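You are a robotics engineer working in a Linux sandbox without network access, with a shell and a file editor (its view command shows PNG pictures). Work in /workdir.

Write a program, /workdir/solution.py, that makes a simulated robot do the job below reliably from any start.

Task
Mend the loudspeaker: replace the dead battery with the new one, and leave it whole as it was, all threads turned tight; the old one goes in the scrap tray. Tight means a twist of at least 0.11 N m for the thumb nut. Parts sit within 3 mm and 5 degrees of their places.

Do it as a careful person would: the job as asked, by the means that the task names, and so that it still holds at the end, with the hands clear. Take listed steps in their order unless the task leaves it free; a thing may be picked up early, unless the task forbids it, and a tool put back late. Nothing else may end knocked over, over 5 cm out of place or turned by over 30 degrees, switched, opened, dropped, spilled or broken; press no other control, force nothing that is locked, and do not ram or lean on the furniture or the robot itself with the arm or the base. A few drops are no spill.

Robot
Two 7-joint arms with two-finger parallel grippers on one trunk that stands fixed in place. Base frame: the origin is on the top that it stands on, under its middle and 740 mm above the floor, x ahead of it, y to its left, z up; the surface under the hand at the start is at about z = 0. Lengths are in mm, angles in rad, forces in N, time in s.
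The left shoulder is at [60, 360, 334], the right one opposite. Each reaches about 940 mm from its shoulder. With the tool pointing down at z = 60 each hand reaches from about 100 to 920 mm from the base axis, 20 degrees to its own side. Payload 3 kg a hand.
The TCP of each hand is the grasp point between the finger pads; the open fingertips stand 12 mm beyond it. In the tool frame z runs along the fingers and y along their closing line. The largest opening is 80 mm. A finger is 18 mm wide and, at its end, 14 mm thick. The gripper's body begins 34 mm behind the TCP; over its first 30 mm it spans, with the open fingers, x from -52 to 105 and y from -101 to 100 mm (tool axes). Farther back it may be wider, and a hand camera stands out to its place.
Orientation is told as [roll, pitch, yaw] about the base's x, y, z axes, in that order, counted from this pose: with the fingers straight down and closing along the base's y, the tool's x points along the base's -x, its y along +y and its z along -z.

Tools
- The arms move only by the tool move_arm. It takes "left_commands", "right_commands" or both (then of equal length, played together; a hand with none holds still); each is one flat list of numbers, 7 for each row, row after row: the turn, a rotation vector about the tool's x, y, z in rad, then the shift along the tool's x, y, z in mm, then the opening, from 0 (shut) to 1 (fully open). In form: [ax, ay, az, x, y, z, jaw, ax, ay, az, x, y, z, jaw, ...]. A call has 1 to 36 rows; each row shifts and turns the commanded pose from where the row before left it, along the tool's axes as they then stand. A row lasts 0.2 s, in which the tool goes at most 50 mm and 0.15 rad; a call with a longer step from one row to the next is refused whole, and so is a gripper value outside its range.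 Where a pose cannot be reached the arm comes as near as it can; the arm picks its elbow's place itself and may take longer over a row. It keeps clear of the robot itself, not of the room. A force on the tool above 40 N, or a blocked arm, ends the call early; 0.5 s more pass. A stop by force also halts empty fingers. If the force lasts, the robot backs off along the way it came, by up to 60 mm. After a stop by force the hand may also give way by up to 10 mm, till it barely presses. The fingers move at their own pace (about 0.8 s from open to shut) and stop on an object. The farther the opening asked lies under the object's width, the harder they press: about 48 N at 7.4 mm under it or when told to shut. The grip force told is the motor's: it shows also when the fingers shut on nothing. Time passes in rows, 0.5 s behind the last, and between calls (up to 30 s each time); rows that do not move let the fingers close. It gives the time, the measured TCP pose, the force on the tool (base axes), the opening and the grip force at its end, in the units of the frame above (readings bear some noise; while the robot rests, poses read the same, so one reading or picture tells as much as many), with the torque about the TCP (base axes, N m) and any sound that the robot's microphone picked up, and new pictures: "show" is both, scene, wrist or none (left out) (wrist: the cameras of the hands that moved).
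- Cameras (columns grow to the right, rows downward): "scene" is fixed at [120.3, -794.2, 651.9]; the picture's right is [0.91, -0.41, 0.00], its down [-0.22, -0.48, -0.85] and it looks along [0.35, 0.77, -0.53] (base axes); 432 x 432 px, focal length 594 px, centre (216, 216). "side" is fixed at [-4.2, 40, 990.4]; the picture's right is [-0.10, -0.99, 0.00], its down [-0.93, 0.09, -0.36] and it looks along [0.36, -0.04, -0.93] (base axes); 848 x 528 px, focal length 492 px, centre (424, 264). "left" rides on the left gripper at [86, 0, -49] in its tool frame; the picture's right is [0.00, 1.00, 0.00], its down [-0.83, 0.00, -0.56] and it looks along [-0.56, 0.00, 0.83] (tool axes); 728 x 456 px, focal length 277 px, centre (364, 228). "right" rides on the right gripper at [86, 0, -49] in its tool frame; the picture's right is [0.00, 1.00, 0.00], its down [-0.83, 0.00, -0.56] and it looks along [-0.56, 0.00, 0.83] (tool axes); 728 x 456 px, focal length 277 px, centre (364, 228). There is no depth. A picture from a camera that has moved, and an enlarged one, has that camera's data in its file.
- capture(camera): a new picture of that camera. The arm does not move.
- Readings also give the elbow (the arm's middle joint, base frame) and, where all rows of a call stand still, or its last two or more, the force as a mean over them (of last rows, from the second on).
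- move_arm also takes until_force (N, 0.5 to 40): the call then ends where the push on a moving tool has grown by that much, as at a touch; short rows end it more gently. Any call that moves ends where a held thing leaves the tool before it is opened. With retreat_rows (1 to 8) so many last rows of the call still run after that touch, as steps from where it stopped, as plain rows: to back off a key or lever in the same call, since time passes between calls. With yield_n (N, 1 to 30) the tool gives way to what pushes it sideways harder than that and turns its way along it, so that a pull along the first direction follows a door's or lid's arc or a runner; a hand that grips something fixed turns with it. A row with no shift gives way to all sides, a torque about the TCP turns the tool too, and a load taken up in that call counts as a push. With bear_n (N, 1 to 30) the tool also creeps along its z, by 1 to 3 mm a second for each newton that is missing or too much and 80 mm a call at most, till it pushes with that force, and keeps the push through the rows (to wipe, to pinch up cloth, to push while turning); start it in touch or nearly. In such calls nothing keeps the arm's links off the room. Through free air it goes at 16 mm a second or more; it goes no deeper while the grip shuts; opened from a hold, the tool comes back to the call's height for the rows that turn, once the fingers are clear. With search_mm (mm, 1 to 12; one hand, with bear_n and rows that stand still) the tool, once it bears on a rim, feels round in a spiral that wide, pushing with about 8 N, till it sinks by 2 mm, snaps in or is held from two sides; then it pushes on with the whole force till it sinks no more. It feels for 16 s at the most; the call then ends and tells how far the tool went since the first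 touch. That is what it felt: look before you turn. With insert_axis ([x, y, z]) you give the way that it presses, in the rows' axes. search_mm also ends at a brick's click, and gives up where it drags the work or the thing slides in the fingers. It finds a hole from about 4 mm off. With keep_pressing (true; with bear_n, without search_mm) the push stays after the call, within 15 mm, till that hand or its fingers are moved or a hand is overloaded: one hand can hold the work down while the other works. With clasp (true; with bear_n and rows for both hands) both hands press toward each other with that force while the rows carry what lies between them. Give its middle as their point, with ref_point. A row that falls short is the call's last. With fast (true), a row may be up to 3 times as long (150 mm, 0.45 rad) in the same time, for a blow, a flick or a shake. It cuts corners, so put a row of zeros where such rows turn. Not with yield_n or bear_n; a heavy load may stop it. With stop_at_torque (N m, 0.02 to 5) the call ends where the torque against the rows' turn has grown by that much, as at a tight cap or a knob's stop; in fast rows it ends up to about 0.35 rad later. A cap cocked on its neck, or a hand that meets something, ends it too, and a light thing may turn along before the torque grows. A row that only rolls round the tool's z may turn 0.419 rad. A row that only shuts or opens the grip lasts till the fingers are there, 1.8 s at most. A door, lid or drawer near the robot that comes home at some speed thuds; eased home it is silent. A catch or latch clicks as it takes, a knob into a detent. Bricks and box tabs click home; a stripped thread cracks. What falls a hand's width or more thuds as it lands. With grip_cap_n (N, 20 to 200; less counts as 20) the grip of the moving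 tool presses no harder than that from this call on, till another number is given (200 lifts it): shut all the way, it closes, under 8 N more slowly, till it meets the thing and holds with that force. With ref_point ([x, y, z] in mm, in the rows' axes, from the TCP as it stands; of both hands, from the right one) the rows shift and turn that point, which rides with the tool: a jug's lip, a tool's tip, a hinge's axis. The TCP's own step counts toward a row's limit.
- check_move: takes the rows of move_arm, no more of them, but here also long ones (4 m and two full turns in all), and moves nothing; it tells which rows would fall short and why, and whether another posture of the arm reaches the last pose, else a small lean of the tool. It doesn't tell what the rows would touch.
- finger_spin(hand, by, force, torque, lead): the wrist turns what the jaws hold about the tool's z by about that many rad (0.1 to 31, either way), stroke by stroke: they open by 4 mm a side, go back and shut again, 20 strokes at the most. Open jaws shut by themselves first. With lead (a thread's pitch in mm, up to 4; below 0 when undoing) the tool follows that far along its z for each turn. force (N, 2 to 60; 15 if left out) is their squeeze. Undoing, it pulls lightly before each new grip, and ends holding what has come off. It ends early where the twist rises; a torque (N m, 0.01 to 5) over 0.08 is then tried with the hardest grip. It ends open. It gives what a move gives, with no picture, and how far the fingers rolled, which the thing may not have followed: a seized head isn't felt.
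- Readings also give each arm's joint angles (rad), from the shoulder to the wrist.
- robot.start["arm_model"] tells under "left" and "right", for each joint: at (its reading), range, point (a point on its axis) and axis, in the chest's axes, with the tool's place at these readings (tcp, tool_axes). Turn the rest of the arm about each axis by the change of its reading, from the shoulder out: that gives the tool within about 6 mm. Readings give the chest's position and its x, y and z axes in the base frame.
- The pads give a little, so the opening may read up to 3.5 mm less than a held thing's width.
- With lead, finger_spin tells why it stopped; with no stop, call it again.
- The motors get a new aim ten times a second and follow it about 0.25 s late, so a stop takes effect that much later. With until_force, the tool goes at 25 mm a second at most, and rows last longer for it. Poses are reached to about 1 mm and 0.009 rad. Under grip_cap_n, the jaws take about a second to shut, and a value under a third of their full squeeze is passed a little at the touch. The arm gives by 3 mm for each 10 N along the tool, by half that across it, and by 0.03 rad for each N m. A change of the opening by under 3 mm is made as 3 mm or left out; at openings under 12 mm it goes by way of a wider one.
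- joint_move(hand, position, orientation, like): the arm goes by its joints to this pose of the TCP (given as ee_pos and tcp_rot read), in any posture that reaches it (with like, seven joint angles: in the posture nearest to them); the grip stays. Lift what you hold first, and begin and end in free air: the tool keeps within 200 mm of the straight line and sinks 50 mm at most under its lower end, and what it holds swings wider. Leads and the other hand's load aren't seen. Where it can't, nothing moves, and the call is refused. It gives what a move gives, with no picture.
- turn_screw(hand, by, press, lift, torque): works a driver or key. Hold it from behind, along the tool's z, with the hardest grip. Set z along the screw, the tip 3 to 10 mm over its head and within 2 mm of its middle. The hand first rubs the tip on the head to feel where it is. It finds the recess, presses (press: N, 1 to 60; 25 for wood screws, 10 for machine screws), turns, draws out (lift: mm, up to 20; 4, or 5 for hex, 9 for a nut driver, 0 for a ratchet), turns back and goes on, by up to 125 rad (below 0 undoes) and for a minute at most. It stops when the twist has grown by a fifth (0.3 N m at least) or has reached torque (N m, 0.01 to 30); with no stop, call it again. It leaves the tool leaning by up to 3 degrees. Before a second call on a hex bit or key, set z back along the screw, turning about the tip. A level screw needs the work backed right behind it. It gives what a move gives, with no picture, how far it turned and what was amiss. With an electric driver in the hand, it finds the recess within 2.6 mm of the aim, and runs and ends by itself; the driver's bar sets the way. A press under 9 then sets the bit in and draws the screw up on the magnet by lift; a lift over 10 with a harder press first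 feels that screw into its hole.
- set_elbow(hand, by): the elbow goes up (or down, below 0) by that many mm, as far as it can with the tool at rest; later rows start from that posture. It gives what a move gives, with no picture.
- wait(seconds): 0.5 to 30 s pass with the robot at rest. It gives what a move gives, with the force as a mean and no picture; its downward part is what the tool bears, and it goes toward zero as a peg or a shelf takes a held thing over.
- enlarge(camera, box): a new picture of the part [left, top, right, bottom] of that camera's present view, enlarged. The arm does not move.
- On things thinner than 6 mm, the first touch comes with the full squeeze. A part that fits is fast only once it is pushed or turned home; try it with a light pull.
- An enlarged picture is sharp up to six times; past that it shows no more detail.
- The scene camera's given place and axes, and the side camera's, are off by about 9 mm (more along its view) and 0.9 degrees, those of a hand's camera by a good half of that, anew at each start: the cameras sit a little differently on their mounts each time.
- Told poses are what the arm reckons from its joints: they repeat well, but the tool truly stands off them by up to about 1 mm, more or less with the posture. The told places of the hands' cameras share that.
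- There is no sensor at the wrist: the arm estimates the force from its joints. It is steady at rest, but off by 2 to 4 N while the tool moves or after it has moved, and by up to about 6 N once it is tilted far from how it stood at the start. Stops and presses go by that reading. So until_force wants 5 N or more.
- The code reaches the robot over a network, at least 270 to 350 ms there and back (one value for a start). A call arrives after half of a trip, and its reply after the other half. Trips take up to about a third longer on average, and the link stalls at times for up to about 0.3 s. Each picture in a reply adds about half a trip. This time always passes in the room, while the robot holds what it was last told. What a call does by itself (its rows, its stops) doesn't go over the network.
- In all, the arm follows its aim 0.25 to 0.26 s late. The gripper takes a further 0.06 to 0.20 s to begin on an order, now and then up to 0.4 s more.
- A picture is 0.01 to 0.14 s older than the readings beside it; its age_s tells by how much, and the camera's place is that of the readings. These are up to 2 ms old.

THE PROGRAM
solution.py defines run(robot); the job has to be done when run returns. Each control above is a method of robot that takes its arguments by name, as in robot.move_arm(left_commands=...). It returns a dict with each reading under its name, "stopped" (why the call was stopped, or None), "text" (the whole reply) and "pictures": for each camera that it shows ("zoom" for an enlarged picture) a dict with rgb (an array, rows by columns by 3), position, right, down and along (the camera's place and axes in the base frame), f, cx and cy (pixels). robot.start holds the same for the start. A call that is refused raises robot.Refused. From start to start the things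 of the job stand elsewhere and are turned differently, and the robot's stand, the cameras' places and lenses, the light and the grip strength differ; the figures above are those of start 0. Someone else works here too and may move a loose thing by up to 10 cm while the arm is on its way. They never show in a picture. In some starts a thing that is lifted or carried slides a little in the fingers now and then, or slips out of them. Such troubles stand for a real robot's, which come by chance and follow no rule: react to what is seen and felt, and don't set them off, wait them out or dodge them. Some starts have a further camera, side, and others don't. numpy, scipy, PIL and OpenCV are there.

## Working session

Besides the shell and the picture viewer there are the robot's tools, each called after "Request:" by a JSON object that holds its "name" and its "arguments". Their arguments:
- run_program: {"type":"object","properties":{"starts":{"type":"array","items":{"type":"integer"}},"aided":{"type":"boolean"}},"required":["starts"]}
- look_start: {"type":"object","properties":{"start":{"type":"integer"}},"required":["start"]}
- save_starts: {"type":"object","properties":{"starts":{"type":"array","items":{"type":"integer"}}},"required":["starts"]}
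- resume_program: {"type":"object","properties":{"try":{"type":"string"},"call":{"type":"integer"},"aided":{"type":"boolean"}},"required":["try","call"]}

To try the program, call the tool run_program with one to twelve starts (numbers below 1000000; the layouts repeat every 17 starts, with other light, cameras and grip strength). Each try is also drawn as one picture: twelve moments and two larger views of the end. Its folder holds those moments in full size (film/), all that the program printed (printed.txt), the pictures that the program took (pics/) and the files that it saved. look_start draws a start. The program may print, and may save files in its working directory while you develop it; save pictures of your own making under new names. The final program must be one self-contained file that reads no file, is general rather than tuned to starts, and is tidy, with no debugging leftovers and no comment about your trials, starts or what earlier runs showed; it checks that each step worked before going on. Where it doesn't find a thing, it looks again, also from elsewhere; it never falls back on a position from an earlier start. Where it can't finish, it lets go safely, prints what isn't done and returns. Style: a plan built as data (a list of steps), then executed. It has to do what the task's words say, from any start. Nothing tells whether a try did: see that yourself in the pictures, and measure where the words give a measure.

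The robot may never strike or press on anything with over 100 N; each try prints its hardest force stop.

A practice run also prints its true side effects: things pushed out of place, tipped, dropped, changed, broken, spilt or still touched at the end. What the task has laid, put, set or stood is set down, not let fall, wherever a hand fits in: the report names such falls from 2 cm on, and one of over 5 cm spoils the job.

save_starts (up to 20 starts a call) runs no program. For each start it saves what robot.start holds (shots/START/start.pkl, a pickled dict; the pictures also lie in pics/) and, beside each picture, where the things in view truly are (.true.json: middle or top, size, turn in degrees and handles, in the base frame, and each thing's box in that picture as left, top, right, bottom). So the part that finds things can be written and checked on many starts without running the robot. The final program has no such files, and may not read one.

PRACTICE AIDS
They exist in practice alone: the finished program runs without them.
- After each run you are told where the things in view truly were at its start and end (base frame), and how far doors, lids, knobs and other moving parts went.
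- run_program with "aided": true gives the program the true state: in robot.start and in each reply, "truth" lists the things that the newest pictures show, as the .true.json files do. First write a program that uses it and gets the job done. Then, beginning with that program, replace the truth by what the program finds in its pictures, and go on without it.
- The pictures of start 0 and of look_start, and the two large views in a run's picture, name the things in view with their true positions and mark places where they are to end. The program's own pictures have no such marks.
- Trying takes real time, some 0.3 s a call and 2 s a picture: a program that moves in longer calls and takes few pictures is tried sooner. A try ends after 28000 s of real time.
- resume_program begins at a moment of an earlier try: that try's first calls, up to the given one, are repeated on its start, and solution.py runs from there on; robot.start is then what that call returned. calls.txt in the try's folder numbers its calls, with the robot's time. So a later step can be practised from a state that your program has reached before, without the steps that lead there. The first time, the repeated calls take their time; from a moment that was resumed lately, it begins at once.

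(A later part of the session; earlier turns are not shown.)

```bash
cd /workdir && cat src/a_geom.py src/b_fit.py src/c_parts.py
```

```text
"""Replace the loudspeaker's dead battery with the right arm and its hand camera."""
import math
from collections import namedtuple

import cv2
import numpy as np
from scipy import ndimage
from scipy.optimize import least_squares
from scipy.spatial.transform import Rotation

QUARTER = math.pi / 2
FINGERS_DOWN = np.diag([-1.0, 1.0, -1.0, 1.0])


class Setback(Exception):
    """A step did not work this time."""


# ---------------------------------------------------------------- poses (4 x 4, mm)

def frame(rotation, position):
    result = np.eye(4)
    result[:3, :3], result[:3, 3] = rotation, position
    return result


def nudge(step):
    """The pose that shifts by step[:3] and turns by the rotation vector step[3:]."""
    return frame(cv2.Rodrigues(np.array(step[3:6], float))[0], step[:3])


def step_of(pose):
    """The opposite of nudge."""
    return np.r_[pose[:3, 3], Rotation.from_matrix(pose[:3, :3]).as_rotvec()]


def flat(x=0.0, y=0.0, z=0.0, yaw=0.0):
    return nudge([x, y, z, 0, 0, yaw])


def hand_pose(x, y, z, yaw, pitch=0.0):
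    """Fingers down; a positive pitch lifts the camera's side."""
    return flat(x, y, z, yaw) @ nudge([0, 0, 0, 0, pitch, 0]) @ FINGERS_DOWN


def inverse(pose):
    return frame(pose[:3, :3].T, -pose[:3, :3].T @ pose[:3, 3])


def carry(pose, points):
    return points @ pose[:3, :3].T + pose[:3, 3]


def raised(pose, height):
    return flat(z=height) @ pose


def wrap(angle, period=2 * math.pi):
    return (angle + period / 2) % period - period / 2


def yaw_of(pose):
    return math.atan2(pose[1, 0] - pose[0, 1], pose[0, 0] + pose[1, 1])


def tilt_of(pose):
    return math.acos(np.clip(pose[2, 2], -1, 1))


def levelled(pose, z):
    return flat(pose[0, 3], pose[1, 3], z, math.atan2(pose[1, 0], pose[0, 0]))


def rolled(quarters):
    """So many quarter turns about the x axis."""
    return nudge([0, 0, 0, quarters * QUARTER, 0, 0])


def side_of(pose):
    """By how many quarter turns a part is rolled over."""
    return round(math.atan2(pose[2, 1], pose[2, 2]) / QUARTER) % 4


def apart(one, other):
    """The level distance between two poses."""
    return float(np.linalg.norm(one[:2, 3] - other[:2, 3]))


def outline(length, width, radius, z, x=0.0):
    """The corner points of a level rounded rectangle, counter-clockwise."""
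    points = []
    for corner, (sx, sy) in enumerate([(1, 1), (-1, 1), (-1, -1), (1, -1)]):
        for angle in np.linspace(0, QUARTER, 9) + corner * QUARTER:
            points.append([x + sx * (length / 2 - radius) + radius * math.cos(angle),
                           sy * (width / 2 - radius) + radius * math.sin(angle), z])
    return np.array(points)


def circle(diameter, z, x=0.0):
    return outline(diameter, diameter, diameter / 2, z, x)


def block(length, width, radius, low, high, bevel=0.0, foot_bevel=0.0):
    """The corner points of a rounded block whose top and bottom edges may be bevelled."""
    layers = [(foot_bevel, low), (0, low + foot_bevel), (0, high - bevel), (bevel, high)]
    return np.vstack([outline(length - 2 * inset, width - 2 * inset, max(radius - inset, 0), z) for inset, z in layers])


# ---------------------------------------------------------------- pictures

GAMMA = 2.2

# A colour is a list of soft limits (weights of log red, green and blue; threshold; softness),
# in a picture that is scaled so that the table top is neutral.
REDNESS, GREENNESS, BLUENESS = np.array([[1, -1, 0], [-.5, 1, -.5], [0, -1, 1]])
YELLOWNESS, BRIGHTNESS = np.array([[.5, .5, -1], [1 / 3] * 3])
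RED = [(REDNESS, .27, .15), (BLUENESS, -.25, .15)]
GREEN = [(-REDNESS, .17, .1), (GREENNESS, .1, .08)]
BLUE = [(BLUENESS - REDNESS, .85, .3), (BLUENESS, .3, .2)]
YELLOW = [(YELLOWNESS, .5, .3), (-REDNESS, -.55, .2)]
BLACK = [(-BRIGHTNESS, .85, .3), (REDNESS, -.35, .2), (-REDNESS, -.35, .2)]
NOT_BLUE = [(REDNESS - BLUENESS, -.7, .25)]
GREY = [(-YELLOWNESS, .13, .08), (YELLOWNESS, -.55, .15), (BRIGHTNESS, -.95, .25), (REDNESS, -.3, .15)]

# An edge is the convex outline of some points as a camera sees it, with a colour on its inner side.
Edge = namedtuple("Edge", "points colour")


def likeness(scaled, colour):
    """How much each pixel has the colour, from 0 to 1."""
    logs = np.log(scaled)
    return np.clip(np.min([.5 + (logs @ weights - level) / (2 * soft) for weights, level, soft in colour], 0), 0, 1)


class View:
    """A picture of the hand camera, and the pose of the tool when it was taken."""

    def __init__(self, picture, tool, eye):
        self.tool, self.eye = tool, eye
        self.focal, self.centre = picture["f"], np.array([picture["cx"], picture["cy"]]) - .5
        light = ((picture["rgb"] + 8.0) / (eye.table_colour + 8)).astype(np.float32) ** GAMMA
        self.scaled = cv2.GaussianBlur(light, (0, 0), .6) ** (1 / GAMMA)
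        self.size = np.array(self.scaled.shape[1::-1])

    @property
    def camera(self):
        return self.tool @ self.eye.mount

    def project(self, points, camera=None):
        seen = carry(inverse(self.camera if camera is None else camera), points)
        return seen[:, :2] / np.maximum(seen[:, 2:], 5) * self.focal + self.centre

    def on_level(self, pixels, z):
        """Where the rays through these pixels meet the height z."""
        camera = self.camera
        rays = np.c_[(np.asarray(pixels, float) - self.centre) / self.focal, np.ones(len(pixels))] @ camera[:3, :3].T
        return camera[:3, 3] + rays * ((z - camera[2, 3]) / np.minimum(rays[:, 2], -.05))[:, None]

    def shows(self, pixels, border=0):
        return np.all((pixels >= border) & (pixels <= self.size - 1 - border), axis=-1)

    def sample(self, pixels):
        return cv2.remap(self.scaled, pixels.astype(np.float32), None, cv2.INTER_LINEAR,
                         borderMode=cv2.BORDER_REPLICATE)

    def silhouette(self, points, margin=0):
        mask = np.zeros(self.scaled.shape[:2], np.uint8)
        hull = cv2.convexHull(np.clip(self.project(points), -5000, 5000).round().astype(np.int32))
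        cv2.fillConvexPoly(mask, hull, 1)
        if margin:
            cv2.polylines(mask, [hull], True, 1, 2 * margin)
        return mask > 0

    def trace(self, edge, pose, reach):
        """Model points along an edge, with the picture's nearest matching edge points.

        Gives the model points, the edge's normals, the pixels found, and which were found."""
        corners = self.project(carry(pose, edge.points))
        order = cv2.convexHull(corners.astype(np.float32), returnPoints=False).ravel()
        sides = corners[np.roll(order, -1)] - corners[order]
        lengths = np.linalg.norm(sides, axis=1) + 1e-9
        ends = np.cumsum(lengths)
        along = (np.arange(count := int(np.clip(ends[-1] / 3, 24, 240))) + .5) * ends[-1] / count
        side = np.searchsorted(ends, along)
        share = ((ends[side] - along) / lengths[side])[:, None]
        points = edge.points[order[side]] * share + edge.points[np.roll(order, -1)[side]] * (1 - share)
        pixels = self.project(carry(pose, points))
        normals = (sides / lengths[:, None])[side][:, ::-1] * [1, -1]
        inside = self.shows(pixels, 4)
        if not inside.any():
            return points[:0], normals[:0], pixels[:0], inside[:0]
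        points, pixels, normals = points[inside], pixels[inside], normals[inside]

        offsets = np.arange(-reach - 4, reach + 4.1, .5)
        profile = self.sample(pixels[:, None] + normals[:, None] * offsets[:, None])
        drop = ndimage.correlate1d(likeness(profile, edge.colour), [.2] * 5 + [0] + [-.2] * 5, axis=1, mode="nearest")
        drop[:, np.abs(offsets) > reach] = 0
        best = np.argmax(drop - .15 * np.abs(offsets) / reach, axis=1)
        rows, light = np.arange(len(best)), profile ** GAMMA
        found = drop[rows, best] > .35
        change = light[rows, np.minimum(best + 4, len(offsets) - 1)] - light[rows, np.maximum(best - 3, 0)]
        steepness = np.maximum(np.einsum("nsc,nc->ns", np.gradient(light, axis=1), change), 1e-7) ** 2
        offset = offsets[best]
        for _ in range(3):
            weight = steepness * np.exp(-.5 * ((offsets - offset[:, None]) / 1.2) ** 2)
            offset = weight @ offsets / weight.sum(1)
        return points, normals, pixels + normals * offset[:, None], found


def align(sightings, spread, reaches):
    """Finds the parameters that lay model edges on the pictures' edges.

    A sighting is (view, edges, placing); placing(parameters) gives the part's pose and the camera's mount.
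    spread is how far each parameter may lie from zero. Gives the parameters and the share of the edges
    in view that agree with the pictures."""
    spread = np.array(spread, float)
    values, agreement = np.zeros(len(spread)), 0.0
    for reach in reaches:
        matches, total = [], 0
        for view, edges, placing in sightings:
            pose, mount = placing(values)
            as_seen = view.camera @ inverse(view.tool @ mount) @ pose
            points, normals, pixels, found = map(np.concatenate, zip(*[view.trace(e, as_seen, reach) for e in edges]))
            matches.append((view, placing, points[found], normals[found], pixels[found]))
            total += len(found)

        def misses(trial):
            result = []
            for view, placing, points, normals, pixels in matches:
                pose, mount = placing(trial)
                result.append(np.sum((view.project(carry(pose, points), view.tool @ mount) - pixels) * normals, 1))
            return np.concatenate(result)

        if len(misses(values)) < 12:
            return values, 0.0
        tolerance = max(.5, reach / 6)
        for turn in range(5):
            miss = misses(values)
            slope = np.array([misses(values + d) - miss for d in np.diag(spread) * 1e-3]).T * 1e3
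            weight = 1 / (1 + (miss / (tolerance * (3 if turn == 0 else 1))) ** 2) / (2 * tolerance) ** 2
            values = values - spread * np.linalg.solve(slope.T * weight @ slope + np.eye(len(spread)),
                                                       slope.T * weight @ miss + values / spread)
        agreement = np.sum(np.abs(misses(values)) < .45 * reach) / max(total, 24)
    return values, float(agreement)


# ---------------------------------------------------------------- the parts

# pose: the hand in the part's frame. width: between the pads. side: the side that the part has to lie on.
# suits: whether the part can be fitted from this grip or, from another side, handed over to be turned.
Grip = namedtuple("Grip", "pose width side suits")


class Part:
    """Its frame lies in the middle of its underside, x along its length; the speaker's lies on the table.

    seat is its place in the speaker's frame, entry the height of its underside where it first meets the speaker."""

    def __init__(self, name, size, edges, seat=None, entry=0.0, grips=()):
        self.name, self.size, self.edges, self.seat, self.entry = name, size, edges, seat, entry
        low, high = edges[0].points[:, 2].min(), edges[0].points[:, 2].max()
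        self.middle, self.section = flat(z=(low + high) / 2), (size[1], high - low)
        shifts = [0, *np.outer([size[0] / 4, size[0] / 2 - 10], [-1, 1]).ravel()] if size[0] > size[1] else [0]
        self.grips = [*grips, *[self.spare_grip(side, shift, pitch, flip) for side in range(4)
                                for pitch in (0, -.3, .3, .6) for flip in (0, math.pi) for shift in shifts]]

    def rest(self, side):
        """Its pose when it lies on the table on that side."""
        return raised(rolled(side), -carry(rolled(side), body_of(self.size))[:, 2].min())

    def spare_grip(self, side, shift, pitch=0.0, flip=0.0):
        """A grip across the part as it lies on that side."""
        width, height = self.section[::-1] if side % 2 else self.section
        above = height / 2 - np.clip(height - 1.5, 4.5, 20) + 12 * math.cos(pitch) + 9 * math.sin(abs(pitch))
        pose = self.middle @ rolled(-side) @ flat(yaw=flip) @ hand_pose(shift, 0, above, 0, pitch)
        return Grip(pose, width, side, side > 0 and pitch <= 0 and self.size[0] / 2 - shift > 36)


def grips_across(width, yaw, height, shifts=(0,), pitches=(0, .3), suits=True):
    """The ways to grip an upright part across one width: the plain ones first, then turned round and leaning."""
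    return [Grip(flat(yaw=yaw + flip) @ hand_pose(shift, 0, height, 0, pitch), width, 0, suits and not (flip or pitch))
            for pitch in pitches for flip in (0, math.pi) for shift in shifts]


def body_of(size):
    return block(size[0], size[1], min(size[1] / 5, 10), 0, size[2])


STUD_X, STUD_TOP, TRAY_FLOOR = 58.0, 53.0, 4.0
THREAD_LEAD, THREAD_TURN, NUT_ON_STUD = .8 / math.tau, 38.0, 51.4  # mm for each rad; rad; mm
JIG_SIZES, SPEAKER_SIZE = [(190, 84, 2), (160, 68, 8)], (150, 58, 61)
CELL = block(49.6, 33.4, 1.5, 0, 10, 1, 1)
CELL_GRIPS = (grips_across(34, math.pi, 17.3, (0, -12, 12), (0, .3, -.3, .6))
              + grips_across(50, QUARTER, 17.3, (0, -7, 7), (0, .3, -.3, .6), suits=False))
NUT_GRIPS = [Grip(hand_pose(0, 0, height, math.pi + turn, pitch), 17.5, 0, not pitch)
             for pitch, height in ((0, 14.3), (.3, 16)) for turn in sorted(np.arange(-5, 7) * math.pi / 6, key=abs)]
CONES = [Edge(np.vstack([circle(41, 15.6, x), circle(40, 16.6, x)]), BLACK) for x in (-26, 26)]

COVER = Part("cover", (150, 58, 41), [Edge(block(149.75, 57.75, 11.8, -.3, 40.75, 1), RED)],
             flat(z=19), 56, grips_across(58, math.pi, 26))
NUTS = [Part(name, (18, 18, 9.5), [Edge(block(17.6, 17.6, 8.8, 0, 9.5, .6, .6), YELLOW)],
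             flat(x, 0, 46.7), STUD_TOP, NUT_GRIPS)
        for name, x in (("right nut", STUD_X), ("left nut", -STUD_X))]
PLATE = Part("driver plate", (136, 46, 16), [Edge(block(136, 46, 8.1, 11, 15.7, .4), GREY)] + CONES,
             flat(z=30.8), STUD_TOP - 11, grips_across(46, math.pi, 21))
BOARD = Part("board", (132, 44, 9), [Edge(block(132, 44, 4, 0, 1.6), GREEN)],
             flat(z=29), STUD_TOP, grips_across(12, QUARTER, 15))
DEAD_CELL = Part("dead battery", (50, 34, 10), [Edge(CELL, GREY), Edge(block(50, 34, 1.5, 8.7, 10, 1), GREY)],
                 flat(z=18), 23, CELL_GRIPS)
NEW_CELL = Part("new battery", (50, 34, 10), [Edge(CELL, BLUE)], flat(z=18), 23, CELL_GRIPS)
SHELL = Part("shell", (150, 58, 20), [Edge(np.vstack([block(150, 58, 12, 4, 16), outline(146, 54, 10, 19)]), NOT_BLUE)],
             flat(z=3))
TRAY = Part("scrap tray", (120, 100, 24), [Edge(block(117, 97, 8, 0, 24), YELLOW)])
```

```bash
cd /workdir && cat src/d_find.py src/e_arm.py
```

```text
# ---------------------------------------------------------------- finding things

CELL_MM = 2.5
GROUND = np.stack(np.meshgrid(np.arange(0, 760, CELL_MM), np.arange(-620, 720, CELL_MM), indexing="ij"), -1)

# How far a pose may be off (three shifts, three turns): lying level, lying anyhow, and between the fingers.
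LEVEL_SPREAD, LOOSE_SPREAD = (6, 6, .01, 1e-4, 1e-4, .1), (15, 15, 15, .4, .4, .3)
HELD_SPREAD = (4, 1, 4, .02, .1, .02)
NEAR, FAR = (14, 6, 3, 3), (30, 14, 6, 3, 3)  # how far from the model an edge is looked for, round by round (px)


class Eye:
    """What is known about the hand camera: its pose on the tool and the table's colour in its pictures."""

    def __init__(self, picture, tool):
        axes = np.c_[picture["right"], picture["down"], picture["along"]]
        self.mount = inverse(tool) @ frame(Rotation.from_matrix(axes).as_matrix(), picture["position"])
        self.table_colour = np.full(3, 128.0)

    def learn_table(self, view):
        near = GROUND[(np.abs(GROUND[..., 0] - 270) < 140) & (np.abs(GROUND[..., 1] - 50) < 280)][::7]
        pixels = view.project(np.c_[near, np.zeros(len(near))])
        shade = np.median(view.sample(pixels[view.shows(pixels)][None])[0], axis=0)
        self.table_colour = (self.table_colour + 8) * shade - 8
        view.scaled /= shade

    def calibrate(self, views, cover):
        """Corrects the mount from several views of the closed speaker; gives the cover's pose, or None."""
        def placing(values):
            return cover @ flat(values[6], values[7], 0, values[8]), self.mount @ nudge(values[:6])

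        values, agreement = align([(view, COVER.edges, placing) for view in views],
                                  [10] * 3 + [.01] * 3 + [15, 15, .05], (50, 30, 15, 6, 3, 3))
        if agreement < .7:
            return None
        cover, self.mount = placing(values)
        return cover


def refine(views, part, pose, spread=LEVEL_SPREAD, reaches=NEAR, axes=None):
    """The part's pose near the given one, and how well it agrees with the pictures."""
    axes = flat(*(pose @ part.middle)[:3, 3]) if axes is None else axes

    def placing(values):
        return axes @ nudge(values) @ inverse(axes) @ pose, views[0].eye.mount

    values, agreement = align([(view, part.edges, placing) for view in views], spread, reaches)
    return placing(values)[0], agreement


def bare_table(view):
    """The pixels that show the table top."""
    logs = cv2.GaussianBlur(np.log(view.scaled), (0, 0), 1.2)
    plain = ((logs @ YELLOWNESS > -.06) & (logs @ YELLOWNESS < .16)
             & (np.abs(logs @ REDNESS) < .09) & (logs @ BRIGHTNESS > -.9))
    labels, count = ndimage.label(ndimage.binary_opening(plain, iterations=2))
    areas = np.bincount(labels.ravel(), minlength=count + 1)
    areas[0] = 0
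    return areas[labels] > 4000


def overhead(view, z):
    """The picture as a map of the ground grid at height z, and the cells that it covers."""
    pixels = view.project(np.c_[GROUND.reshape(-1, 2), np.full(GROUND[..., 0].size, z)]).reshape(GROUND.shape)
    return pixels, view.shows(pixels)


def stencil(points, gap):
    """A filter that answers to a colour just inside the points' outline, and to other colours outside."""
    corners = points[:, 1::-1] / CELL_MM
    half = int(np.abs(corners).max() + gap / CELL_MM + 5)
    inside = np.zeros((2 * half + 1,) * 2, np.uint8)
    cv2.fillConvexPoly(inside, cv2.convexHull(((corners + half) * 16).round().astype(np.int32)), 1, shift=4)
    depth = (ndimage.distance_transform_edt(inside) - ndimage.distance_transform_edt(1 - inside)) * CELL_MM
    inner, outer = (depth > 0) & (depth < 11), (depth < -gap) & (depth > -gap - 7)
    return (inner / inner.sum() - outer / outer.sum()).astype(np.float32)


def candidates(view, part, rest):
    """Rough poses, with their scores, at which the part's colours show if it lies as in rest; the best first."""
    middle = (rest @ part.middle)[2, 3]
    pixels, covered = overhead(view, middle)
    patch, gap = view.sample(pixels), .3 * part.middle[2, 3] + 2
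    colours = [(likeness(patch, edge.colour) * covered).astype(np.float32) for edge in part.edges]
    yaws = np.arange(0, math.pi, math.pi / 18) if part.size[0] > part.size[1] or side_of(rest) % 2 else [0.0]
    poses = [flat(yaw=yaw) @ rest for yaw in yaws]
    scores = np.array([np.mean([cv2.filter2D(colour, -1, stencil(carry(pose, edge.points), gap))
                                for edge, colour in zip(part.edges, colours)], 0) for pose in poses])
    best = scores.max(0)
    peaks = np.argwhere((best == ndimage.maximum_filter(best, int(part.size[1] / CELL_MM))) & (best > .3))
    return [(flat(*GROUND[row, column]) @ poses[scores[:, row, column].argmax()], best[row, column])
            for row, column in sorted(peaks, key=lambda peak: -best[tuple(peak)])[:8]]


def search(view, part, z=0.0):
    """The poses at which the part shows lying flat at height z with bare table round it, the best first."""
    table, found = ndimage.binary_fill_holes(bare_table(view)), []
    for rough, score in candidates(view, part, flat(z=z)):
        pose, agreement = refine([view], part, rough, reaches=(10, 6, 5))
        body = carry(pose, body_of(part.size))
        surround = view.silhouette(body, 8) & ~view.silhouette(body, 4)
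        if agreement > .5 and surround.any() and table[surround].mean() > .3:
            found.append((agreement * score, pose))
    return [pose for _, pose in sorted(found, key=lambda entry: -entry[0])]


def triangulate(views, part, plausible):
    """The pose of a part that may lie anyhow and on anything, and how well it agrees with the pictures."""
    rests = [raised(part.rest(side), z) for side in (0, 1) for z in (0, 25, 50)]
    roughs = [pose for rest in rests for pose, _ in candidates(views[0], part, rest) if plausible(pose)]
    fits = [refine(views, part, rough, LOOSE_SPREAD, (30, 20, 14, 6, 4)) for rough in roughs]
    return max([fit for fit in fits if plausible(fit[0])], key=lambda fit: fit[1], default=(None, 0.0))


def face_of(view, part, pose):
    """The pattern on a part's top, in the part's own frame and without the shading."""
    x, y = np.meshgrid(*[np.linspace(-1, 1, int(1.5 * size)) * (size / 2 - 3) for size in part.size[:2]])
    points = carry(pose, np.c_[x.ravel(), y.ravel(), np.full(x.size, part.edges[0].points[:, 2].max())])
    face = np.log(view.sample(view.project(points).reshape(*x.shape, 2)))
    return cv2.GaussianBlur(face, (0, 0), .8) - cv2.GaussianBlur(face, (0, 0), 8)


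def label_side(face):
    """Above 0 where a battery's long line of print lies on the -y side, below 0 on the other."""
    x, y = np.meshgrid(np.linspace(-1, 1, face.shape[1]), np.linspace(-1, 1, face.shape[0]))
    ink = np.sum(face ** 2, axis=2) * x ** 2 * (np.abs(y) < .85)
    return float(-np.sum(ink * np.sign(y)) / np.sum(ink))


def resemblance(face, known):
    return float(cv2.matchTemplate(face, known[3:-3, 3:-3], cv2.TM_CCOEFF_NORMED).max())


# ---------------------------------------------------------------- room to move

TALLEST = 290.0
ROBOT_FOOTPRINTS = [(flat(), (104, 104, 60)), (flat(), (146, 62, 103)),
                    *[(flat(20, y), (240, 200, 70)) for y in (-360, 360)],
                    *[(flat(60, y), (160, 160, 400)) for y in (-360, 360)]]


def cells_of(points):
    index = np.rint((points[..., :2] - GROUND[0, 0]) / CELL_MM).astype(int)
    return np.clip(index[..., 0], 0, GROUND.shape[0] - 1), np.clip(index[..., 1], 0, GROUND.shape[1] - 1)


def stamp(heights, pose, size):
    corners = carry(pose, body_of(size))
    mask = np.zeros(heights.shape, np.uint8)
    cv2.fillConvexPoly(mask, cv2.convexHull(np.c_[cells_of(corners)[::-1]].astype(np.int32)), 1)
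    np.maximum(heights, mask * corners[:, 2].max(), out=heights)


def carve(views, known):
    """The greatest height that unknown things can have on each cell, given the table that the views show."""
    heights = np.full(GROUND.shape[:2], TALLEST, np.float32)
    for view in views:
        clear = bare_table(view)
        for pose, size in known:
            clear |= view.silhouette(carry(pose, body_of(size)), 5)
        clear = (~ndimage.binary_opening(~clear, iterations=2, border_value=1)).astype(np.uint8)
        for z in np.arange(0.0, TALLEST, 8):
            pixels, covered = overhead(view, z)
            heights[(cv2.remap(clear, pixels.astype(np.float32), None, cv2.INTER_NEAREST) > 0)
                    & covered & (heights > z)] = z
    beyond = GROUND[:, 0, 0] > 400
    overhang = np.maximum.accumulate(heights[beyond], 0)
    heights[beyond] = np.where(overhang > 100, overhang, heights[beyond])
    for pose, size in ROBOT_FOOTPRINTS:
        stamp(heights, pose, size)
    return heights


def mesh(x_low, x_high, y_low, y_high, z):
    x, y = np.meshgrid(np.linspace(x_low, x_high, int((x_high - x_low) / 12) + 2),
                       np.linspace(y_low, y_high, int((y_high - y_low) / 12) + 2))
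    return np.c_[x.ravel(), y.ravel(), np.full(x.size, z)]


def underside(part, z=0.0):
    return mesh(-part.size[0] / 2, part.size[0] / 2, -part.size[1] / 2, part.size[1] / 2, z)


def gripper_points(opening):
    """Points on the underside of the gripper, in the tool frame."""
    finger = np.vstack([mesh(-9, 9, opening / 2, opening / 2 + 14, 12),
                        mesh(-10, 10, opening / 2 + 20, opening / 2 + 27, -10)])
    return np.vstack([finger, finger * [1, -1, 1], mesh(-30, 30, -101, 101, -34), mesh(40, 105, -26, 26, -34),
                      mesh(-52, -45, -40, 40, -45), circle(130, -130)[::3], circle(150, -220)[::3]])


class Room:
    """A map of heights, and what fits above it."""

    def __init__(self, heights):
        self.heights, self.widened = heights, {}

    def fits(self, poses, points, margin):
        """For each of the poses, whether the points stay off everything when that is widened by the margin."""
        if margin not in self.widened:
            disc = cv2.getStructuringElement(cv2.MORPH_ELLIPSE, (2 * round(abs(margin) / CELL_MM) + 1,) * 2)
            self.widened[margin] = (cv2.dilate if margin > 0 else cv2.erode)(self.heights, disc)
        poses = np.asarray(poses)
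        placed = points @ poses[:, :3, :3].transpose(0, 2, 1) + poses[:, None, :3, 3]
        below = self.widened[margin][cells_of(placed)]
        return np.all((below == 0) | (placed[..., 2] > below + 2), axis=1)

    def cost(self, poses, points, fines):
        """For each of the poses, the sum of the fines for the margins that it does not keep."""
        return sum(fine * ~self.fits(poses, points, margin) for margin, fine in fines.items())


# ---------------------------------------------------------------- the arms

SHOULDERS = {"left": np.array([60.0, 360.0]), "right": np.array([60.0, -360.0])}
WRIST_LENGTH, WRIST_OFFSET = 207.0, 88.0
WRIST_MIDDLE, WRIST_PLAY = .785, 2.62  # the hand's yaw, counted from the direction in which the arm reaches
PLAIN_POSTURE = [.8, 0, 0, 2.2, 0, 1.2, -.7]
FULLY_OPEN = 80.0


class Arm:
    """One arm. aim is the pose that it has been told to take, tool the one that it reads."""

    def __init__(self, robot, side):
        self.robot, self.side, self.shoulder = robot, side, SHOULDERS[side]
        self.read(robot.start)
        self.aim, self.opening = self.tool, min(self.width, FULLY_OPEN)
        self.least_stretch, self.most_stretch = 200.0, 700.0

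    def read(self, reply):
        turn = Rotation.from_euler("xyz", reply[self.side + "_tcp_rot"]).as_matrix()
        self.tool = frame(turn, reply[self.side + "_ee_pos"]) @ FINGERS_DOWN
        self.width, self.reply = reply[self.side + "_width"], reply

    def middle_yaw(self, pose):
        x, y = pose[:2, 3] - self.shoulder
        return math.atan2(y, x) + WRIST_MIDDLE

    def yaw(self, pose):
        """The hand's yaw, counted within the wrist's range."""
        middle = self.middle_yaw(pose)
        return middle + wrap(yaw_of(pose @ FINGERS_DOWN) - middle)

    def stretch(self, pose):
        """The level distance from the shoulder to the wrist."""
        return math.dist(pose[:2, 3] - WRIST_LENGTH * pose[:2, 2], self.shoulder) - WRIST_OFFSET

    def reaches(self, pose, reserve=0):
        return (self.least_stretch + reserve < self.stretch(pose) < self.most_stretch - reserve
                and abs(self.yaw(pose) - self.middle_yaw(pose)) < WRIST_PLAY)

    def coordinates(self, pose):
        """The hand's position, its yaw, and the lean that is left."""
        yaw = self.yaw(pose)
        return np.r_[pose[:3, 3], yaw, step_of(flat(yaw=-yaw) @ pose @ FINGERS_DOWN)[3:5]]

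    def line(self, start, goal, pace=40.0, turn=.14):
        """The poses from start to goal, at most pace mm and turn rad apart."""
        start, goal = self.coordinates(start), self.coordinates(goal)
        change = goal - start
        count = math.ceil(max(np.linalg.norm(change[:3]) / pace, np.linalg.norm(change[3:]) / turn, 1))
        return [flat(*at[:4]) @ nudge([0, 0, 0, at[4], at[5], 0]) @ FINGERS_DOWN
                for at in np.linspace(start, goal, count + 1)[1:]]

    @staticmethod
    def roll(start, angle, rise=0.0, turn=.41):
        """The poses from start on that turn the hand about its own axis, counter-clockwise as seen from above."""
        shares = np.linspace(0, 1, math.ceil(abs(angle) / turn) + 1)
        return [start @ nudge([0, 0, -rise * share, 0, 0, -angle * share]) for share in shares]

    def follow(self, poses, openings=None, **options):
        """Moves through the poses, one a row. Gives why it stopped, or None if it went all the way."""
        openings = np.broadcast_to(self.opening if openings is None else openings, len(poses))
        for first in range(0, len(poses), 36):
            batch = poses[first:first + 36]
            steps = [step_of(inverse(start) @ end) for start, end in zip([self.aim, *batch], batch)]
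            rows = [[*step[3:], *step[:3], opening / FULLY_OPEN] for step, opening in zip(steps, openings[first:])]
            commands = {self.side + "_commands": np.round(rows, 6).ravel().tolist()}
            shown = options.get("show", "none") if first + 36 >= len(poses) else "none"
            reply = self.robot.move_arm(**{**options, **commands, "show": shown})
            self.aim, self.opening = batch[-1], rows[-1][-1] * FULLY_OPEN
            self.read(reply)
            self.catch_up(steps[-1][:3], "bear_n" in options)
            if reply["stopped"]:
                return reply["stopped"]
        return None

    def catch_up(self, heading, crept):
        """Brings the aim into line with what the robot has made of its orders."""
        miss, text = step_of(inverse(self.aim) @ self.tool)[:3], self.reply["text"]
        if "row's line" in text and heading @ heading > .01:
            self.aim = self.aim @ flat(*heading * (miss @ heading) / (heading @ heading))
        elif self.reply["stopped"]:
            self.aim = self.tool
        elif crept:
            self.aim = self.aim @ flat(*miss)
        elif "out of reach" in text and np.linalg.norm(miss) > 3:
            stretch, self.aim = self.stretch(self.aim), self.tool
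            if stretch < self.least_stretch + 20:
                self.least_stretch += 20
            elif stretch > self.most_stretch - 20:
                self.most_stretch -= 20
            raise Setback("a pose was out of reach")

    def settle(self):
        """In free air the reading shows the aim, but for some scatter."""
        miss, scatter = step_of(inverse(self.aim) @ self.tool), np.array([.7] * 3 + [.006] * 3)
        self.aim = self.aim @ nudge(miss - np.clip(miss, -scatter, scatter) * [.7, .7, .7, 1, 1, 1])

    def go(self, poses, openings=None, **options):
        """Moves through the poses where nothing should be in the way."""
        reason = self.follow(poses, openings, **options)
        if reason:
            raise Setback(f"the {self.side} arm was stopped: {reason}")

    def swing(self, goal, posture):
        """Goes to a pose by the joints, in the posture nearest to the given one."""
        angles = Rotation.from_matrix((goal @ FINGERS_DOWN)[:3, :3]).as_euler("xyz")
        self.read(self.robot.joint_move(hand=self.side, position=goal[:3, 3].tolist(), orientation=angles.tolist(),
                                        like=posture))
        self.aim = self.tool

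    def untwist(self):
        """Turning the hand brings the upper arm round little by little. This undoes it, high above the bench."""
        if abs(self.reply[self.side + "_joint angles"][2]) > .5 and self.tool[2, 3] > 250:
            self.swing(self.tool, PLAIN_POSTURE)

    def heard(self, sound):
        return any(line.startswith("heard") and sound in line for line in self.reply["text"].splitlines())
```

```bash
cd /workdir && cat src/f_hand.py
```

```text
# ---------------------------------------------------------------- looking, taking and setting down

LOOK_HEIGHT, FINGER_ROOM = 60.0, 10.0
SHELL_LOOKOUT = hand_pose(-43, 0, 100, math.pi, .6)  # the camera looks straight down on the shell's middle
PARKED, PARKED_POSTURE = hand_pose(200, 480, 780, .5), [.6, -.5, 0, 1.6, 0, 2, .3]  # the left hand, out of the way
LEVEL_HAND = frame([[-1, 0, 0], [0, 0, -1], [0, -1, 0]], (320, -60, 300))  # the left hand, pointing to the right
LEVEL_POSTURE = [.7, -.5, 0, 2.6, 2.1, 1, -1]


def lookout(x, y, yaw=QUARTER, z=320.0):
    """A pose above everything on the bench, from which the camera looks down on (x, y)."""
    return flat(x, y, 0, yaw) @ hand_pose(-.1 * z, 0, z, 0, .3)


class Bench:
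    """Where everything is, as far as the hand camera has shown it."""

    def __init__(self):
        self.ground = np.full(GROUND.shape[:2], TALLEST, np.float32)
        self.speaker = flat()
        self.stack = [SHELL, DEAD_CELL, BOARD, PLATE, *NUTS, COVER]
        self.loose = {}

    def place_of(self, part):
        return self.speaker @ part.seat if part in self.stack else self.loose.get(part)

    def forget(self, part):
        self.loose.pop(part, None)
        self.stack = [other for other in self.stack if other is not part]

    def things(self, without=None):
        """The pose and size of each thing that is not on the map of the ground."""
        return ([(self.speaker, size) for size in JIG_SIZES]
                + [(self.speaker @ flat(x), (8, 8, STUD_TOP)) for x in (-STUD_X, STUD_X)]
                + [(self.place_of(part), part.size) for part in [*self.stack, *self.loose] if part is not without])

    def room(self, without=None, on_ground=True):
        heights = self.ground * on_ground
        for pose, size in self.things(without):
            stamp(heights, pose, size)
        return Room(heights)

    def spot(self, view, part):
        """Looks for a loose part in a picture and notes its place. Gives whether it was seen."""
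        last = self.loose.get(part)
        others = self.room(part, on_ground=last is not None)
        poses = [pose for pose in search(view, part) if others.fits([pose], np.zeros((1, 3)), 5)[0]]
        if not poses:
            return False
        pose = poses[0] if last is None else min(poses, key=lambda pose: apart(pose, last))
        turned = last is not None and pose[:3, 0] @ last[:3, 0] < 0
        self.loose[part] = pose @ flat(yaw=math.pi * turned)
        return True


class Hand:
    """The right hand with its camera, and the left one as its helper.

    held is the part in the right hand, hold that part's pose in the tool frame.
    astray is a part that may lie anyhow, with the pose in which it was last."""

    def __init__(self, robot):
        self.arm, self.helper, self.bench = Arm(robot, "right"), Arm(robot, "left"), Bench()
        self.eye = Eye(robot.start["pictures"]["right"], self.arm.tool)
        self.held = self.hold = self.held_width = self.bias = self.astray = None
        self.barred = set()

    def lose(self, part, pose, why):
        """Forgets a part's place. Gives the setback to raise."""
        self.bench.forget(part)
        self.held, self.astray = None, (part, pose)
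        return Setback(f"the {part.name} {why}")

    def feel(self, poses, openings=None, **options):
        """Moves, and gives whether a touch or a twist ended the move."""
        reason = self.arm.follow(poses, openings, **options)
        if self.held and self.arm.width < self.held_width - 4:
            raise self.lose(self.held, self.arm.tool @ self.hold, "slipped out of the fingers")
        return bool(reason)

    def move(self, poses, openings=None, **options):
        if self.feel(poses, openings, **options):
            raise Setback("the arm was stopped: " + self.arm.reply["stopped"])

    def look(self, poses=(), openings=None):
        """Moves through the poses and takes a picture."""
        self.move([*poses, poses[-1] if poses else self.arm.aim], openings, show="wrist")
        return View(self.arm.reply["pictures"]["right"], self.arm.tool, self.eye)

    def look_from(self, goal, opening=None):
        """Goes up, across at the lowest height that is clear, and down to the goal; takes a picture there."""
        arm, room = self.arm, self.bench.room()
        opening = arm.opening if opening is None else opening
        points, pace = gripper_points(max(opening, arm.width)), 45
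        if self.held:
            points, pace = np.vstack([points, carry(self.hold, underside(self.held, -5))]), 25
        for height in np.arange(max(arm.aim[2, 3], goal[2, 3]), 500, 6):
            start, end = raised(arm.aim, height - arm.aim[2, 3]), raised(goal, height - goal[2, 3])
            if room.fits(arm.line(start, end, 8), points, 12).all():
                break
        up, onward = arm.line(arm.aim, start, pace / 2), [start, *arm.line(start, end, pace), end, *arm.line(end, goal, pace)]
        view = self.look(up + onward, [arm.opening] * len(up) + [opening] * (len(onward) + 1))
        arm.settle()
        return view

    def survey(self):
        """Looks over the bench for loose things that have been moved."""
        x, y = self.bench.speaker[:2, 3]
        try:
            view = self.look_from(lookout(x + 20, y - 60, z=360), None if self.held else FULLY_OPEN)
        finally:
            self.arm.untwist()
        for part, pose in list(self.bench.loose.items()):
            if np.allclose(pose, levelled(pose, 0), atol=.1):
                self.bench.spot(view, part)

    def find(self, part):
        """Looks for a part from one place after another, first round where it was last."""
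        x, y = self.bench.loose.get(part, self.bench.speaker)[:2, 3]
        x, y = np.clip(x, 300, 480), np.clip(y, -150, 300)
        for pose in (lookout(x, y), lookout(x, y, 0), lookout(x, y, math.pi), lookout(x + 80, y - 150), lookout(x, y + 150)):
            if self.bench.spot(self.look_from(pose, FULLY_OPEN), part):
                return
        if part is TRAY:
            raise Setback(f"the {part.name} is nowhere to be seen")
        self.locate(part, flat(x, y))

    def look_round(self, part):
        """Three pictures of a loose part, from close by and from different sides."""
        arm, centre = self.arm, (self.bench.loose[part] @ part.middle)[:3, 3]
        options = [flat(*centre, yaw) @ nudge([0, 0, 0, 0, pitch, 0]) @ hand_pose(0, 0, height, 0)
                   for height in (90, 170) for pitch in (0, .5) for yaw in np.arange(12) * math.pi / 6]
        costs = (self.bench.room().cost(options, gripper_points(FULLY_OPEN), {0: 1000, 12: 300})
                 + [2000 * (not arm.reaches(pose, 10)) + math.dist(pose[:3, 3], centre) / 2 + 30 * (1 + pose[2, 2])
                    + 10 * abs(arm.yaw(pose) - QUARTER) for pose in options])
        views = []
        for _ in range(3):
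            views.append(self.look_from(options[np.argmin(costs)], FULLY_OPEN))
            costs += [max(130 - apart(pose @ self.eye.mount, views[-1].camera), 0) for pose in options]
        return views

    def locate(self, part, last):
        """Measures the pose of a part that may lie anyhow: from high above first, then from close by."""
        bench = self.bench
        bench.forget(part)
        self.astray = (part, last)
        twins = [bench.place_of(nut) for nut in NUTS if part in NUTS and bench.place_of(nut) is not None]

        def near(place, radius):
            return lambda pose: (apart(pose, place) < radius and all(apart(pose, twin) > 14 for twin in twins)
                                 and -4 < (pose @ part.middle)[2, 3] < 90)

        x, y = np.clip(last[:2, 3], (300, -100), (450, 250))
        views = [self.look_from(lookout(x + dx, y + dy), FULLY_OPEN) for dx, dy in ((0, 0), (0, 90), (50, -90))]
        for radius in (150, 500):
            rough, agreement = triangulate(views, part, near(last, radius))
            if agreement > .4:
                bench.loose[part] = rough
                close = self.look_round(part)
                pose, agreement = triangulate(close, part, near(rough, 40))
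                if agreement > .5:
                    bench.loose[part], self.astray = right_way_up(close, part, pose), None
                    return
                bench.forget(part)
        raise Setback(f"the {part.name} is nowhere to be seen")

    def choose_grip(self, part, to_fit, favourite):
        """The grip on a loose part that leaves the most room; one that suits the speaker if it is to be fitted."""
        room, place, costs = self.bench.room(part), self.bench.loose[part], []
        grips = [grip for grip in part.grips if grip.side == side_of(place)]
        for number, grip in enumerate(grips):
            pose, points = place @ grip.pose, gripper_points(grip.width + FINGER_ROOM)
            body = carry(grip.pose, points[points[:, 2] < 0])
            in_part = np.abs(body - [0, 0, part.size[2] / 2]) < np.array(part.size) / 2 + 2
            possible = (self.arm.reaches(pose) and carry(pose, points)[:, 2].min() > 0
                        and not in_part.all(axis=1).any())
            costs.append(room.cost([pose], points, {-20: 10, -10: 10, -5: 10, 0: 10, 2.5: 4, 5: 2, 10: .5})[0]
                         + 100 * (not possible) + 15 * ((part, id(grip)) in self.barred)
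                         + 3 * (to_fit and not grip.suits) + 5 * (1 + pose[2, 2]) + .01 * number - (grip is favourite))
        return grips[np.argmin(costs)]

    def inspect(self, part, to_fit=False):
        """Finds a loose part and measures its place from close by. Gives the grip to take it with."""
        bench, grip = self.bench, None
        if part not in bench.loose:
            self.find(part)
        for _ in range(6):
            expected, grip = bench.loose[part], self.choose_grip(part, to_fit, grip)
            try:
                view = self.look_from(raised(expected @ grip.pose, LOOK_HEIGHT), FULLY_OPEN)
            except Setback:
                self.barred.add((part, id(grip)))
                raise
            pose, agreement = refine([view], part, expected, reaches=FAR)
            if agreement < .55:
                self.find(part)
                continue
            turned = part is NEW_CELL and side_of(pose) == 0 and label_side(view, pose) < 0
            bench.loose[part] = pose @ flat(yaw=math.pi * turned)
            if not turned and apart(pose, expected) < 10 and self.choose_grip(part, to_fit, grip) is grip:
                return grip
        raise Setback(f"the {part.name}'s place could not be measured")

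    def inspect_speaker(self, part):
        """Measures the pose of a part that sits in the speaker, and by those without play the speaker's own."""
        bench = self.bench
        expected = bench.place_of(part)
        pose = expected @ (SHELL_LOOKOUT if part is SHELL else raised(part.grips[0].pose, LOOK_HEIGHT))
        found, agreement = refine([self.look_from(pose, FULLY_OPEN)], part, expected)
        if agreement < .55 or apart(found, expected) > 4:
            raise Setback(f"the {part.name} does not sit in its place")
        if part in (SHELL, PLATE, COVER):
            bench.speaker = levelled(found @ inverse(part.seat), 0)
        return found

    def grasp(self, part, pose, grip):
        """Comes down from the looking height and shuts the fingers on a part."""
        arm, goal = self.arm, pose @ grip.pose
        above, near = raised(goal, LOOK_HEIGHT), goal @ flat(25 * goal[2, 0], 0, 25 * goal[2, 2])
        path = [arm.aim, *arm.line(arm.aim, above), *arm.line(above, near, 5), *arm.line(near, goal, 5)]
        if self.feel(path, grip.width + FINGER_ROOM, until_force=12):
            if math.dist(arm.tool[:3, 3], goal[:3, 3]) > 3:
                self.barred.add((part, id(grip)))
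                raise Setback(f"the fingers met something on their way to the {part.name}")
            self.move([raised(arm.tool, .5)])
        view = self.look([arm.aim], 0)
        if abs(arm.width + .8 - grip.width) > 3:
            self.move([arm.aim], grip.width + FINGER_ROOM)
            raise Setback(f"the fingers missed the {part.name}")
        seen, agreement = refine([view], part, pose)
        self.take_up(view, part, seen if agreement > .3 else pose)

    def take_up(self, view, part, pose):
        """Notes how a part lies in the fingers, and by how much a picture alone would misjudge that."""
        self.held, self.hold, self.held_width = part, inverse(view.tool) @ pose, self.arm.width
        self.bias = inverse(refine([view], part, pose, HELD_SPREAD, axes=view.tool)[0]) @ pose
        self.bench.forget(part)

    def check_hold(self, view):
        """Measures how the part lies in the fingers now."""
        expected = view.tool @ self.hold @ inverse(self.bias)
        pose, agreement = refine([view], self.held, expected, HELD_SPREAD, FAR, view.tool)
        if agreement > max(refine([view], self.held, expected, [1e-4] * 6, (3,))[1] + .15, .4):
            self.hold = inverse(view.tool) @ pose @ self.bias

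    def lower(self, target, clearance):
        """Brings the held part down on the target till it touches. Gives how far above the target it stopped."""
        arm = self.arm
        self.check_hold(self.look_from(raised(target, clearance) @ inverse(self.hold)))
        goal = target @ inverse(self.hold)
        above, near, below = (raised(goal, height) for height in (clearance, 5, -5))
        self.feel([*arm.line(arm.aim, above), above, *arm.line(above, near, 4), *arm.line(near, below, 1.5)], until_force=8)
        gap = clearance + 2
        while 1.5 < self.height_above(target) < gap - 1:
            gap = self.height_above(target)
            self.feel(arm.line(arm.aim, below, 2), until_force=11)
        return self.height_above(target)

    def height_above(self, target):
        return (self.arm.tool @ self.hold)[2, 3] - target[2, 3]

    def let_go(self):
        """Takes the push off the part and opens the fingers. Gives the pose in which it was left."""
        arm = self.arm
        pose, self.held = arm.tool @ self.hold, None
        relaxed = raised(arm.aim, max(arm.tool[2, 3] - arm.aim[2, 3], 0))
        self.move([relaxed, relaxed], [arm.opening, min(arm.width + FINGER_ROOM, FULLY_OPEN)])
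        return pose

    def resting(self):
        """The pose in which the held part comes to lie when the fingers point down."""
        return self.held.rest(side_of(FINGERS_DOWN @ self.hold))

    def free_places(self):
        """Places on the table for the held part where it can also be taken up again, the best first."""
        arm, part, room = self.arm, self.held, self.bench.room()
        holds, yaw = [self.resting() @ inverse(self.hold), part.grips[0].pose], yaw_of(self.bench.speaker)
        turns = (0, -1, 1, 2)
        places = [flat(x, y, 0, yaw + turn * QUARTER) for x in range(190, 500, 15) for y in range(-250, 480, 15) for turn in turns]
        places = np.array([place for place in places if all(arm.reaches(place @ hold, 30) for hold in holds)])
        hands = np.vstack([carry(hold, gripper_points(arm.width + FINGER_ROOM)) for hold in holds])
        costs = (room.cost(places, underside(part), {7.5: 5000, 15: 500, 25: 250, 35: 100})
                 + room.cost(places, hands, {2.5: 3000, 10: 400, 20: 80})
                 + [apart(place, self.bench.speaker) + 30 * abs(arm.yaw(hand) - arm.yaw(arm.aim))
                    + 300 * max(abs(arm.yaw(hand) - arm.middle_yaw(hand)) - 1.9, 0)
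                    for place, hand in zip(places, places @ holds[0])])
        return places[np.argsort(costs)]

    def place_in_tray(self):
        """The best place in the scrap tray for the held part; it may lean if the arm needs that."""
        arm, grip, tray = self.arm, self.resting() @ inverse(self.hold), self.bench.loose[TRAY]
        options = [(tray @ flat(x, y, TRAY_FLOOR + 25 * math.sin(abs(lean)), turn) @ nudge([0, 0, 0, 0, lean, 0]),
                    math.hypot(x, y) + 200 * abs(lean))
                   for x in (0, -18, 18) for y in (0, -9, 9) for lean in (0, -.3, .3, -.6, .6)
                   for turn in np.arange(12) * math.pi / 6]
        hands = [place @ grip for place, _ in options]
        costs = (self.bench.room(TRAY).cost(hands, gripper_points(arm.width + FINGER_ROOM), {0: 1000, 10: 100, 25: 20})
                 + [fine + 5000 * (not arm.reaches(hand, 10) or hand[2, 0] < -.35) + 5 * abs(arm.yaw(hand) - QUARTER)
                    for hand, (_, fine) in zip(hands, options)])
        return options[np.argmin(costs)][0] @ self.resting()

    def touch_down(self):
        """Brings the held part down on a free place of the table. Gives its pose there."""
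        places = self.free_places()
        for _ in range(3):
            target = places[0] @ self.resting()
            try:
                if self.lower(target, 55) < 5:
                    return target
            except Setback:
                if not self.held:
                    raise
            places = [place for place in places if apart(place, places[0]) > 130]
        raise Setback(f"no place was free for the {self.held.name}")

    def lay_aside(self):
        """Sets the held part down on the table."""
        part, target = self.held, self.touch_down()
        self.bench.loose[part] = target
        self.let_go()
        view = self.look(self.arm.line(self.arm.aim, raised(self.arm.aim, LOOK_HEIGHT)))
        self.bench.loose[part], agreement = refine([view], part, target, reaches=FAR)
        if agreement < .5:
            raise self.lose(part, target, "does not lie where it was put")

    def turn_over(self):
        """Hands the held part to the left hand, which rolls it upright, and takes it back."""
        arm, helper, part = self.arm, self.helper, self.held
        side, end = side_of(FINGERS_DOWN @ self.hold), -np.sign(self.hold[0, 0])
        angle = wrap(-end * side * QUARTER - .5) + .5
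        level = LEVEL_HAND @ flat(yaw=np.sign(angle) * QUARTER)
        jaws = flat(*level[:3, 3], end * QUARTER)
        inset = inverse(part.middle @ flat(end * (part.size[0] / 2 - 8)))
        lying, upright = jaws @ rolled(side) @ inset, jaws @ inset
        grip = part.spare_grip(0, -part.size[0] / 4, -.3, math.pi * (end < 0))
        self.check_hold(self.look_from(flat(y=-60) @ lying @ inverse(self.hold)))
        helper.swing(raised(LEVEL_HAND, 200), LEVEL_POSTURE)
        try:
            helper.go(helper.roll(helper.aim, -np.sign(angle) * QUARTER) + helper.line(raised(level, 200), level))
            self.move(arm.line(arm.aim, lying @ inverse(self.hold), 5), until_force=12)
            helper.go([level], 0)
            if abs(helper.width - arm.width) > 4:
                raise Setback(f"the left hand missed the {part.name}")
            self.let_go()
            self.astray = (part, upright)
            self.look_from(raised(upright @ grip.pose, LOOK_HEIGHT), FULLY_OPEN)
            helper.go(helper.roll(level, angle))
            self.grasp(part, refine([self.look()], part, upright, (4, 4, .01, .02, .02, .05))[0], grip)
            self.astray = None
        finally:
            back = flat(y=40) @ helper.aim
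            helper.go([helper.aim, *helper.line(helper.aim, back, 20), *helper.line(back, raised(back, 200))], FULLY_OPEN)
            helper.swing(PARKED, PARKED_POSTURE)
        arm.untwist()

    def recover(self):
        """Finds the part that has gone astray and, unless it is scrap, brings it to lie upright on the table."""
        part, bench = self.astray[0], self.bench
        self.locate(*self.astray)
        pose = bench.loose[part]
        clear = bench.room(part, on_ground=False).fits([levelled(pose, 0)], underside(part), 0)[0]
        if clear and tilt_of(pose) < .1 and pose[2, 3] < 3:
            bench.loose[part] = levelled(pose, 0)
        elif part is not DEAD_CELL:
            self.set_right(part)

    def set_right(self, part):
        """Takes a loose part as it lies and sets it down upright, by way of a better place if need be."""
        for _ in range(3):
            grip = self.inspect(part, to_fit=side_of(self.bench.loose[part]) > 0)
            self.grasp(part, self.bench.loose[part], grip)
            if grip.side and grip.suits:
                self.turn_over()
            self.lay_aside()
            if side_of(self.bench.loose[part]) == 0:
                return
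        raise Setback(f"the {part.name} could not be set upright")

    def fetch(self, part):
        """Takes a loose part in a grip that suits the speaker, by way of a better place if need be."""
        for _ in range(3):
            grip = self.inspect(part, to_fit=True)
            if tilt_of(self.bench.loose[part]) > .01:
                self.set_right(part)
                continue
            self.grasp(part, self.bench.loose[part], grip)
            if grip.suits:
                return
            self.lay_aside()
        raise Setback(f"the {part.name} could not be gripped the right way")
```

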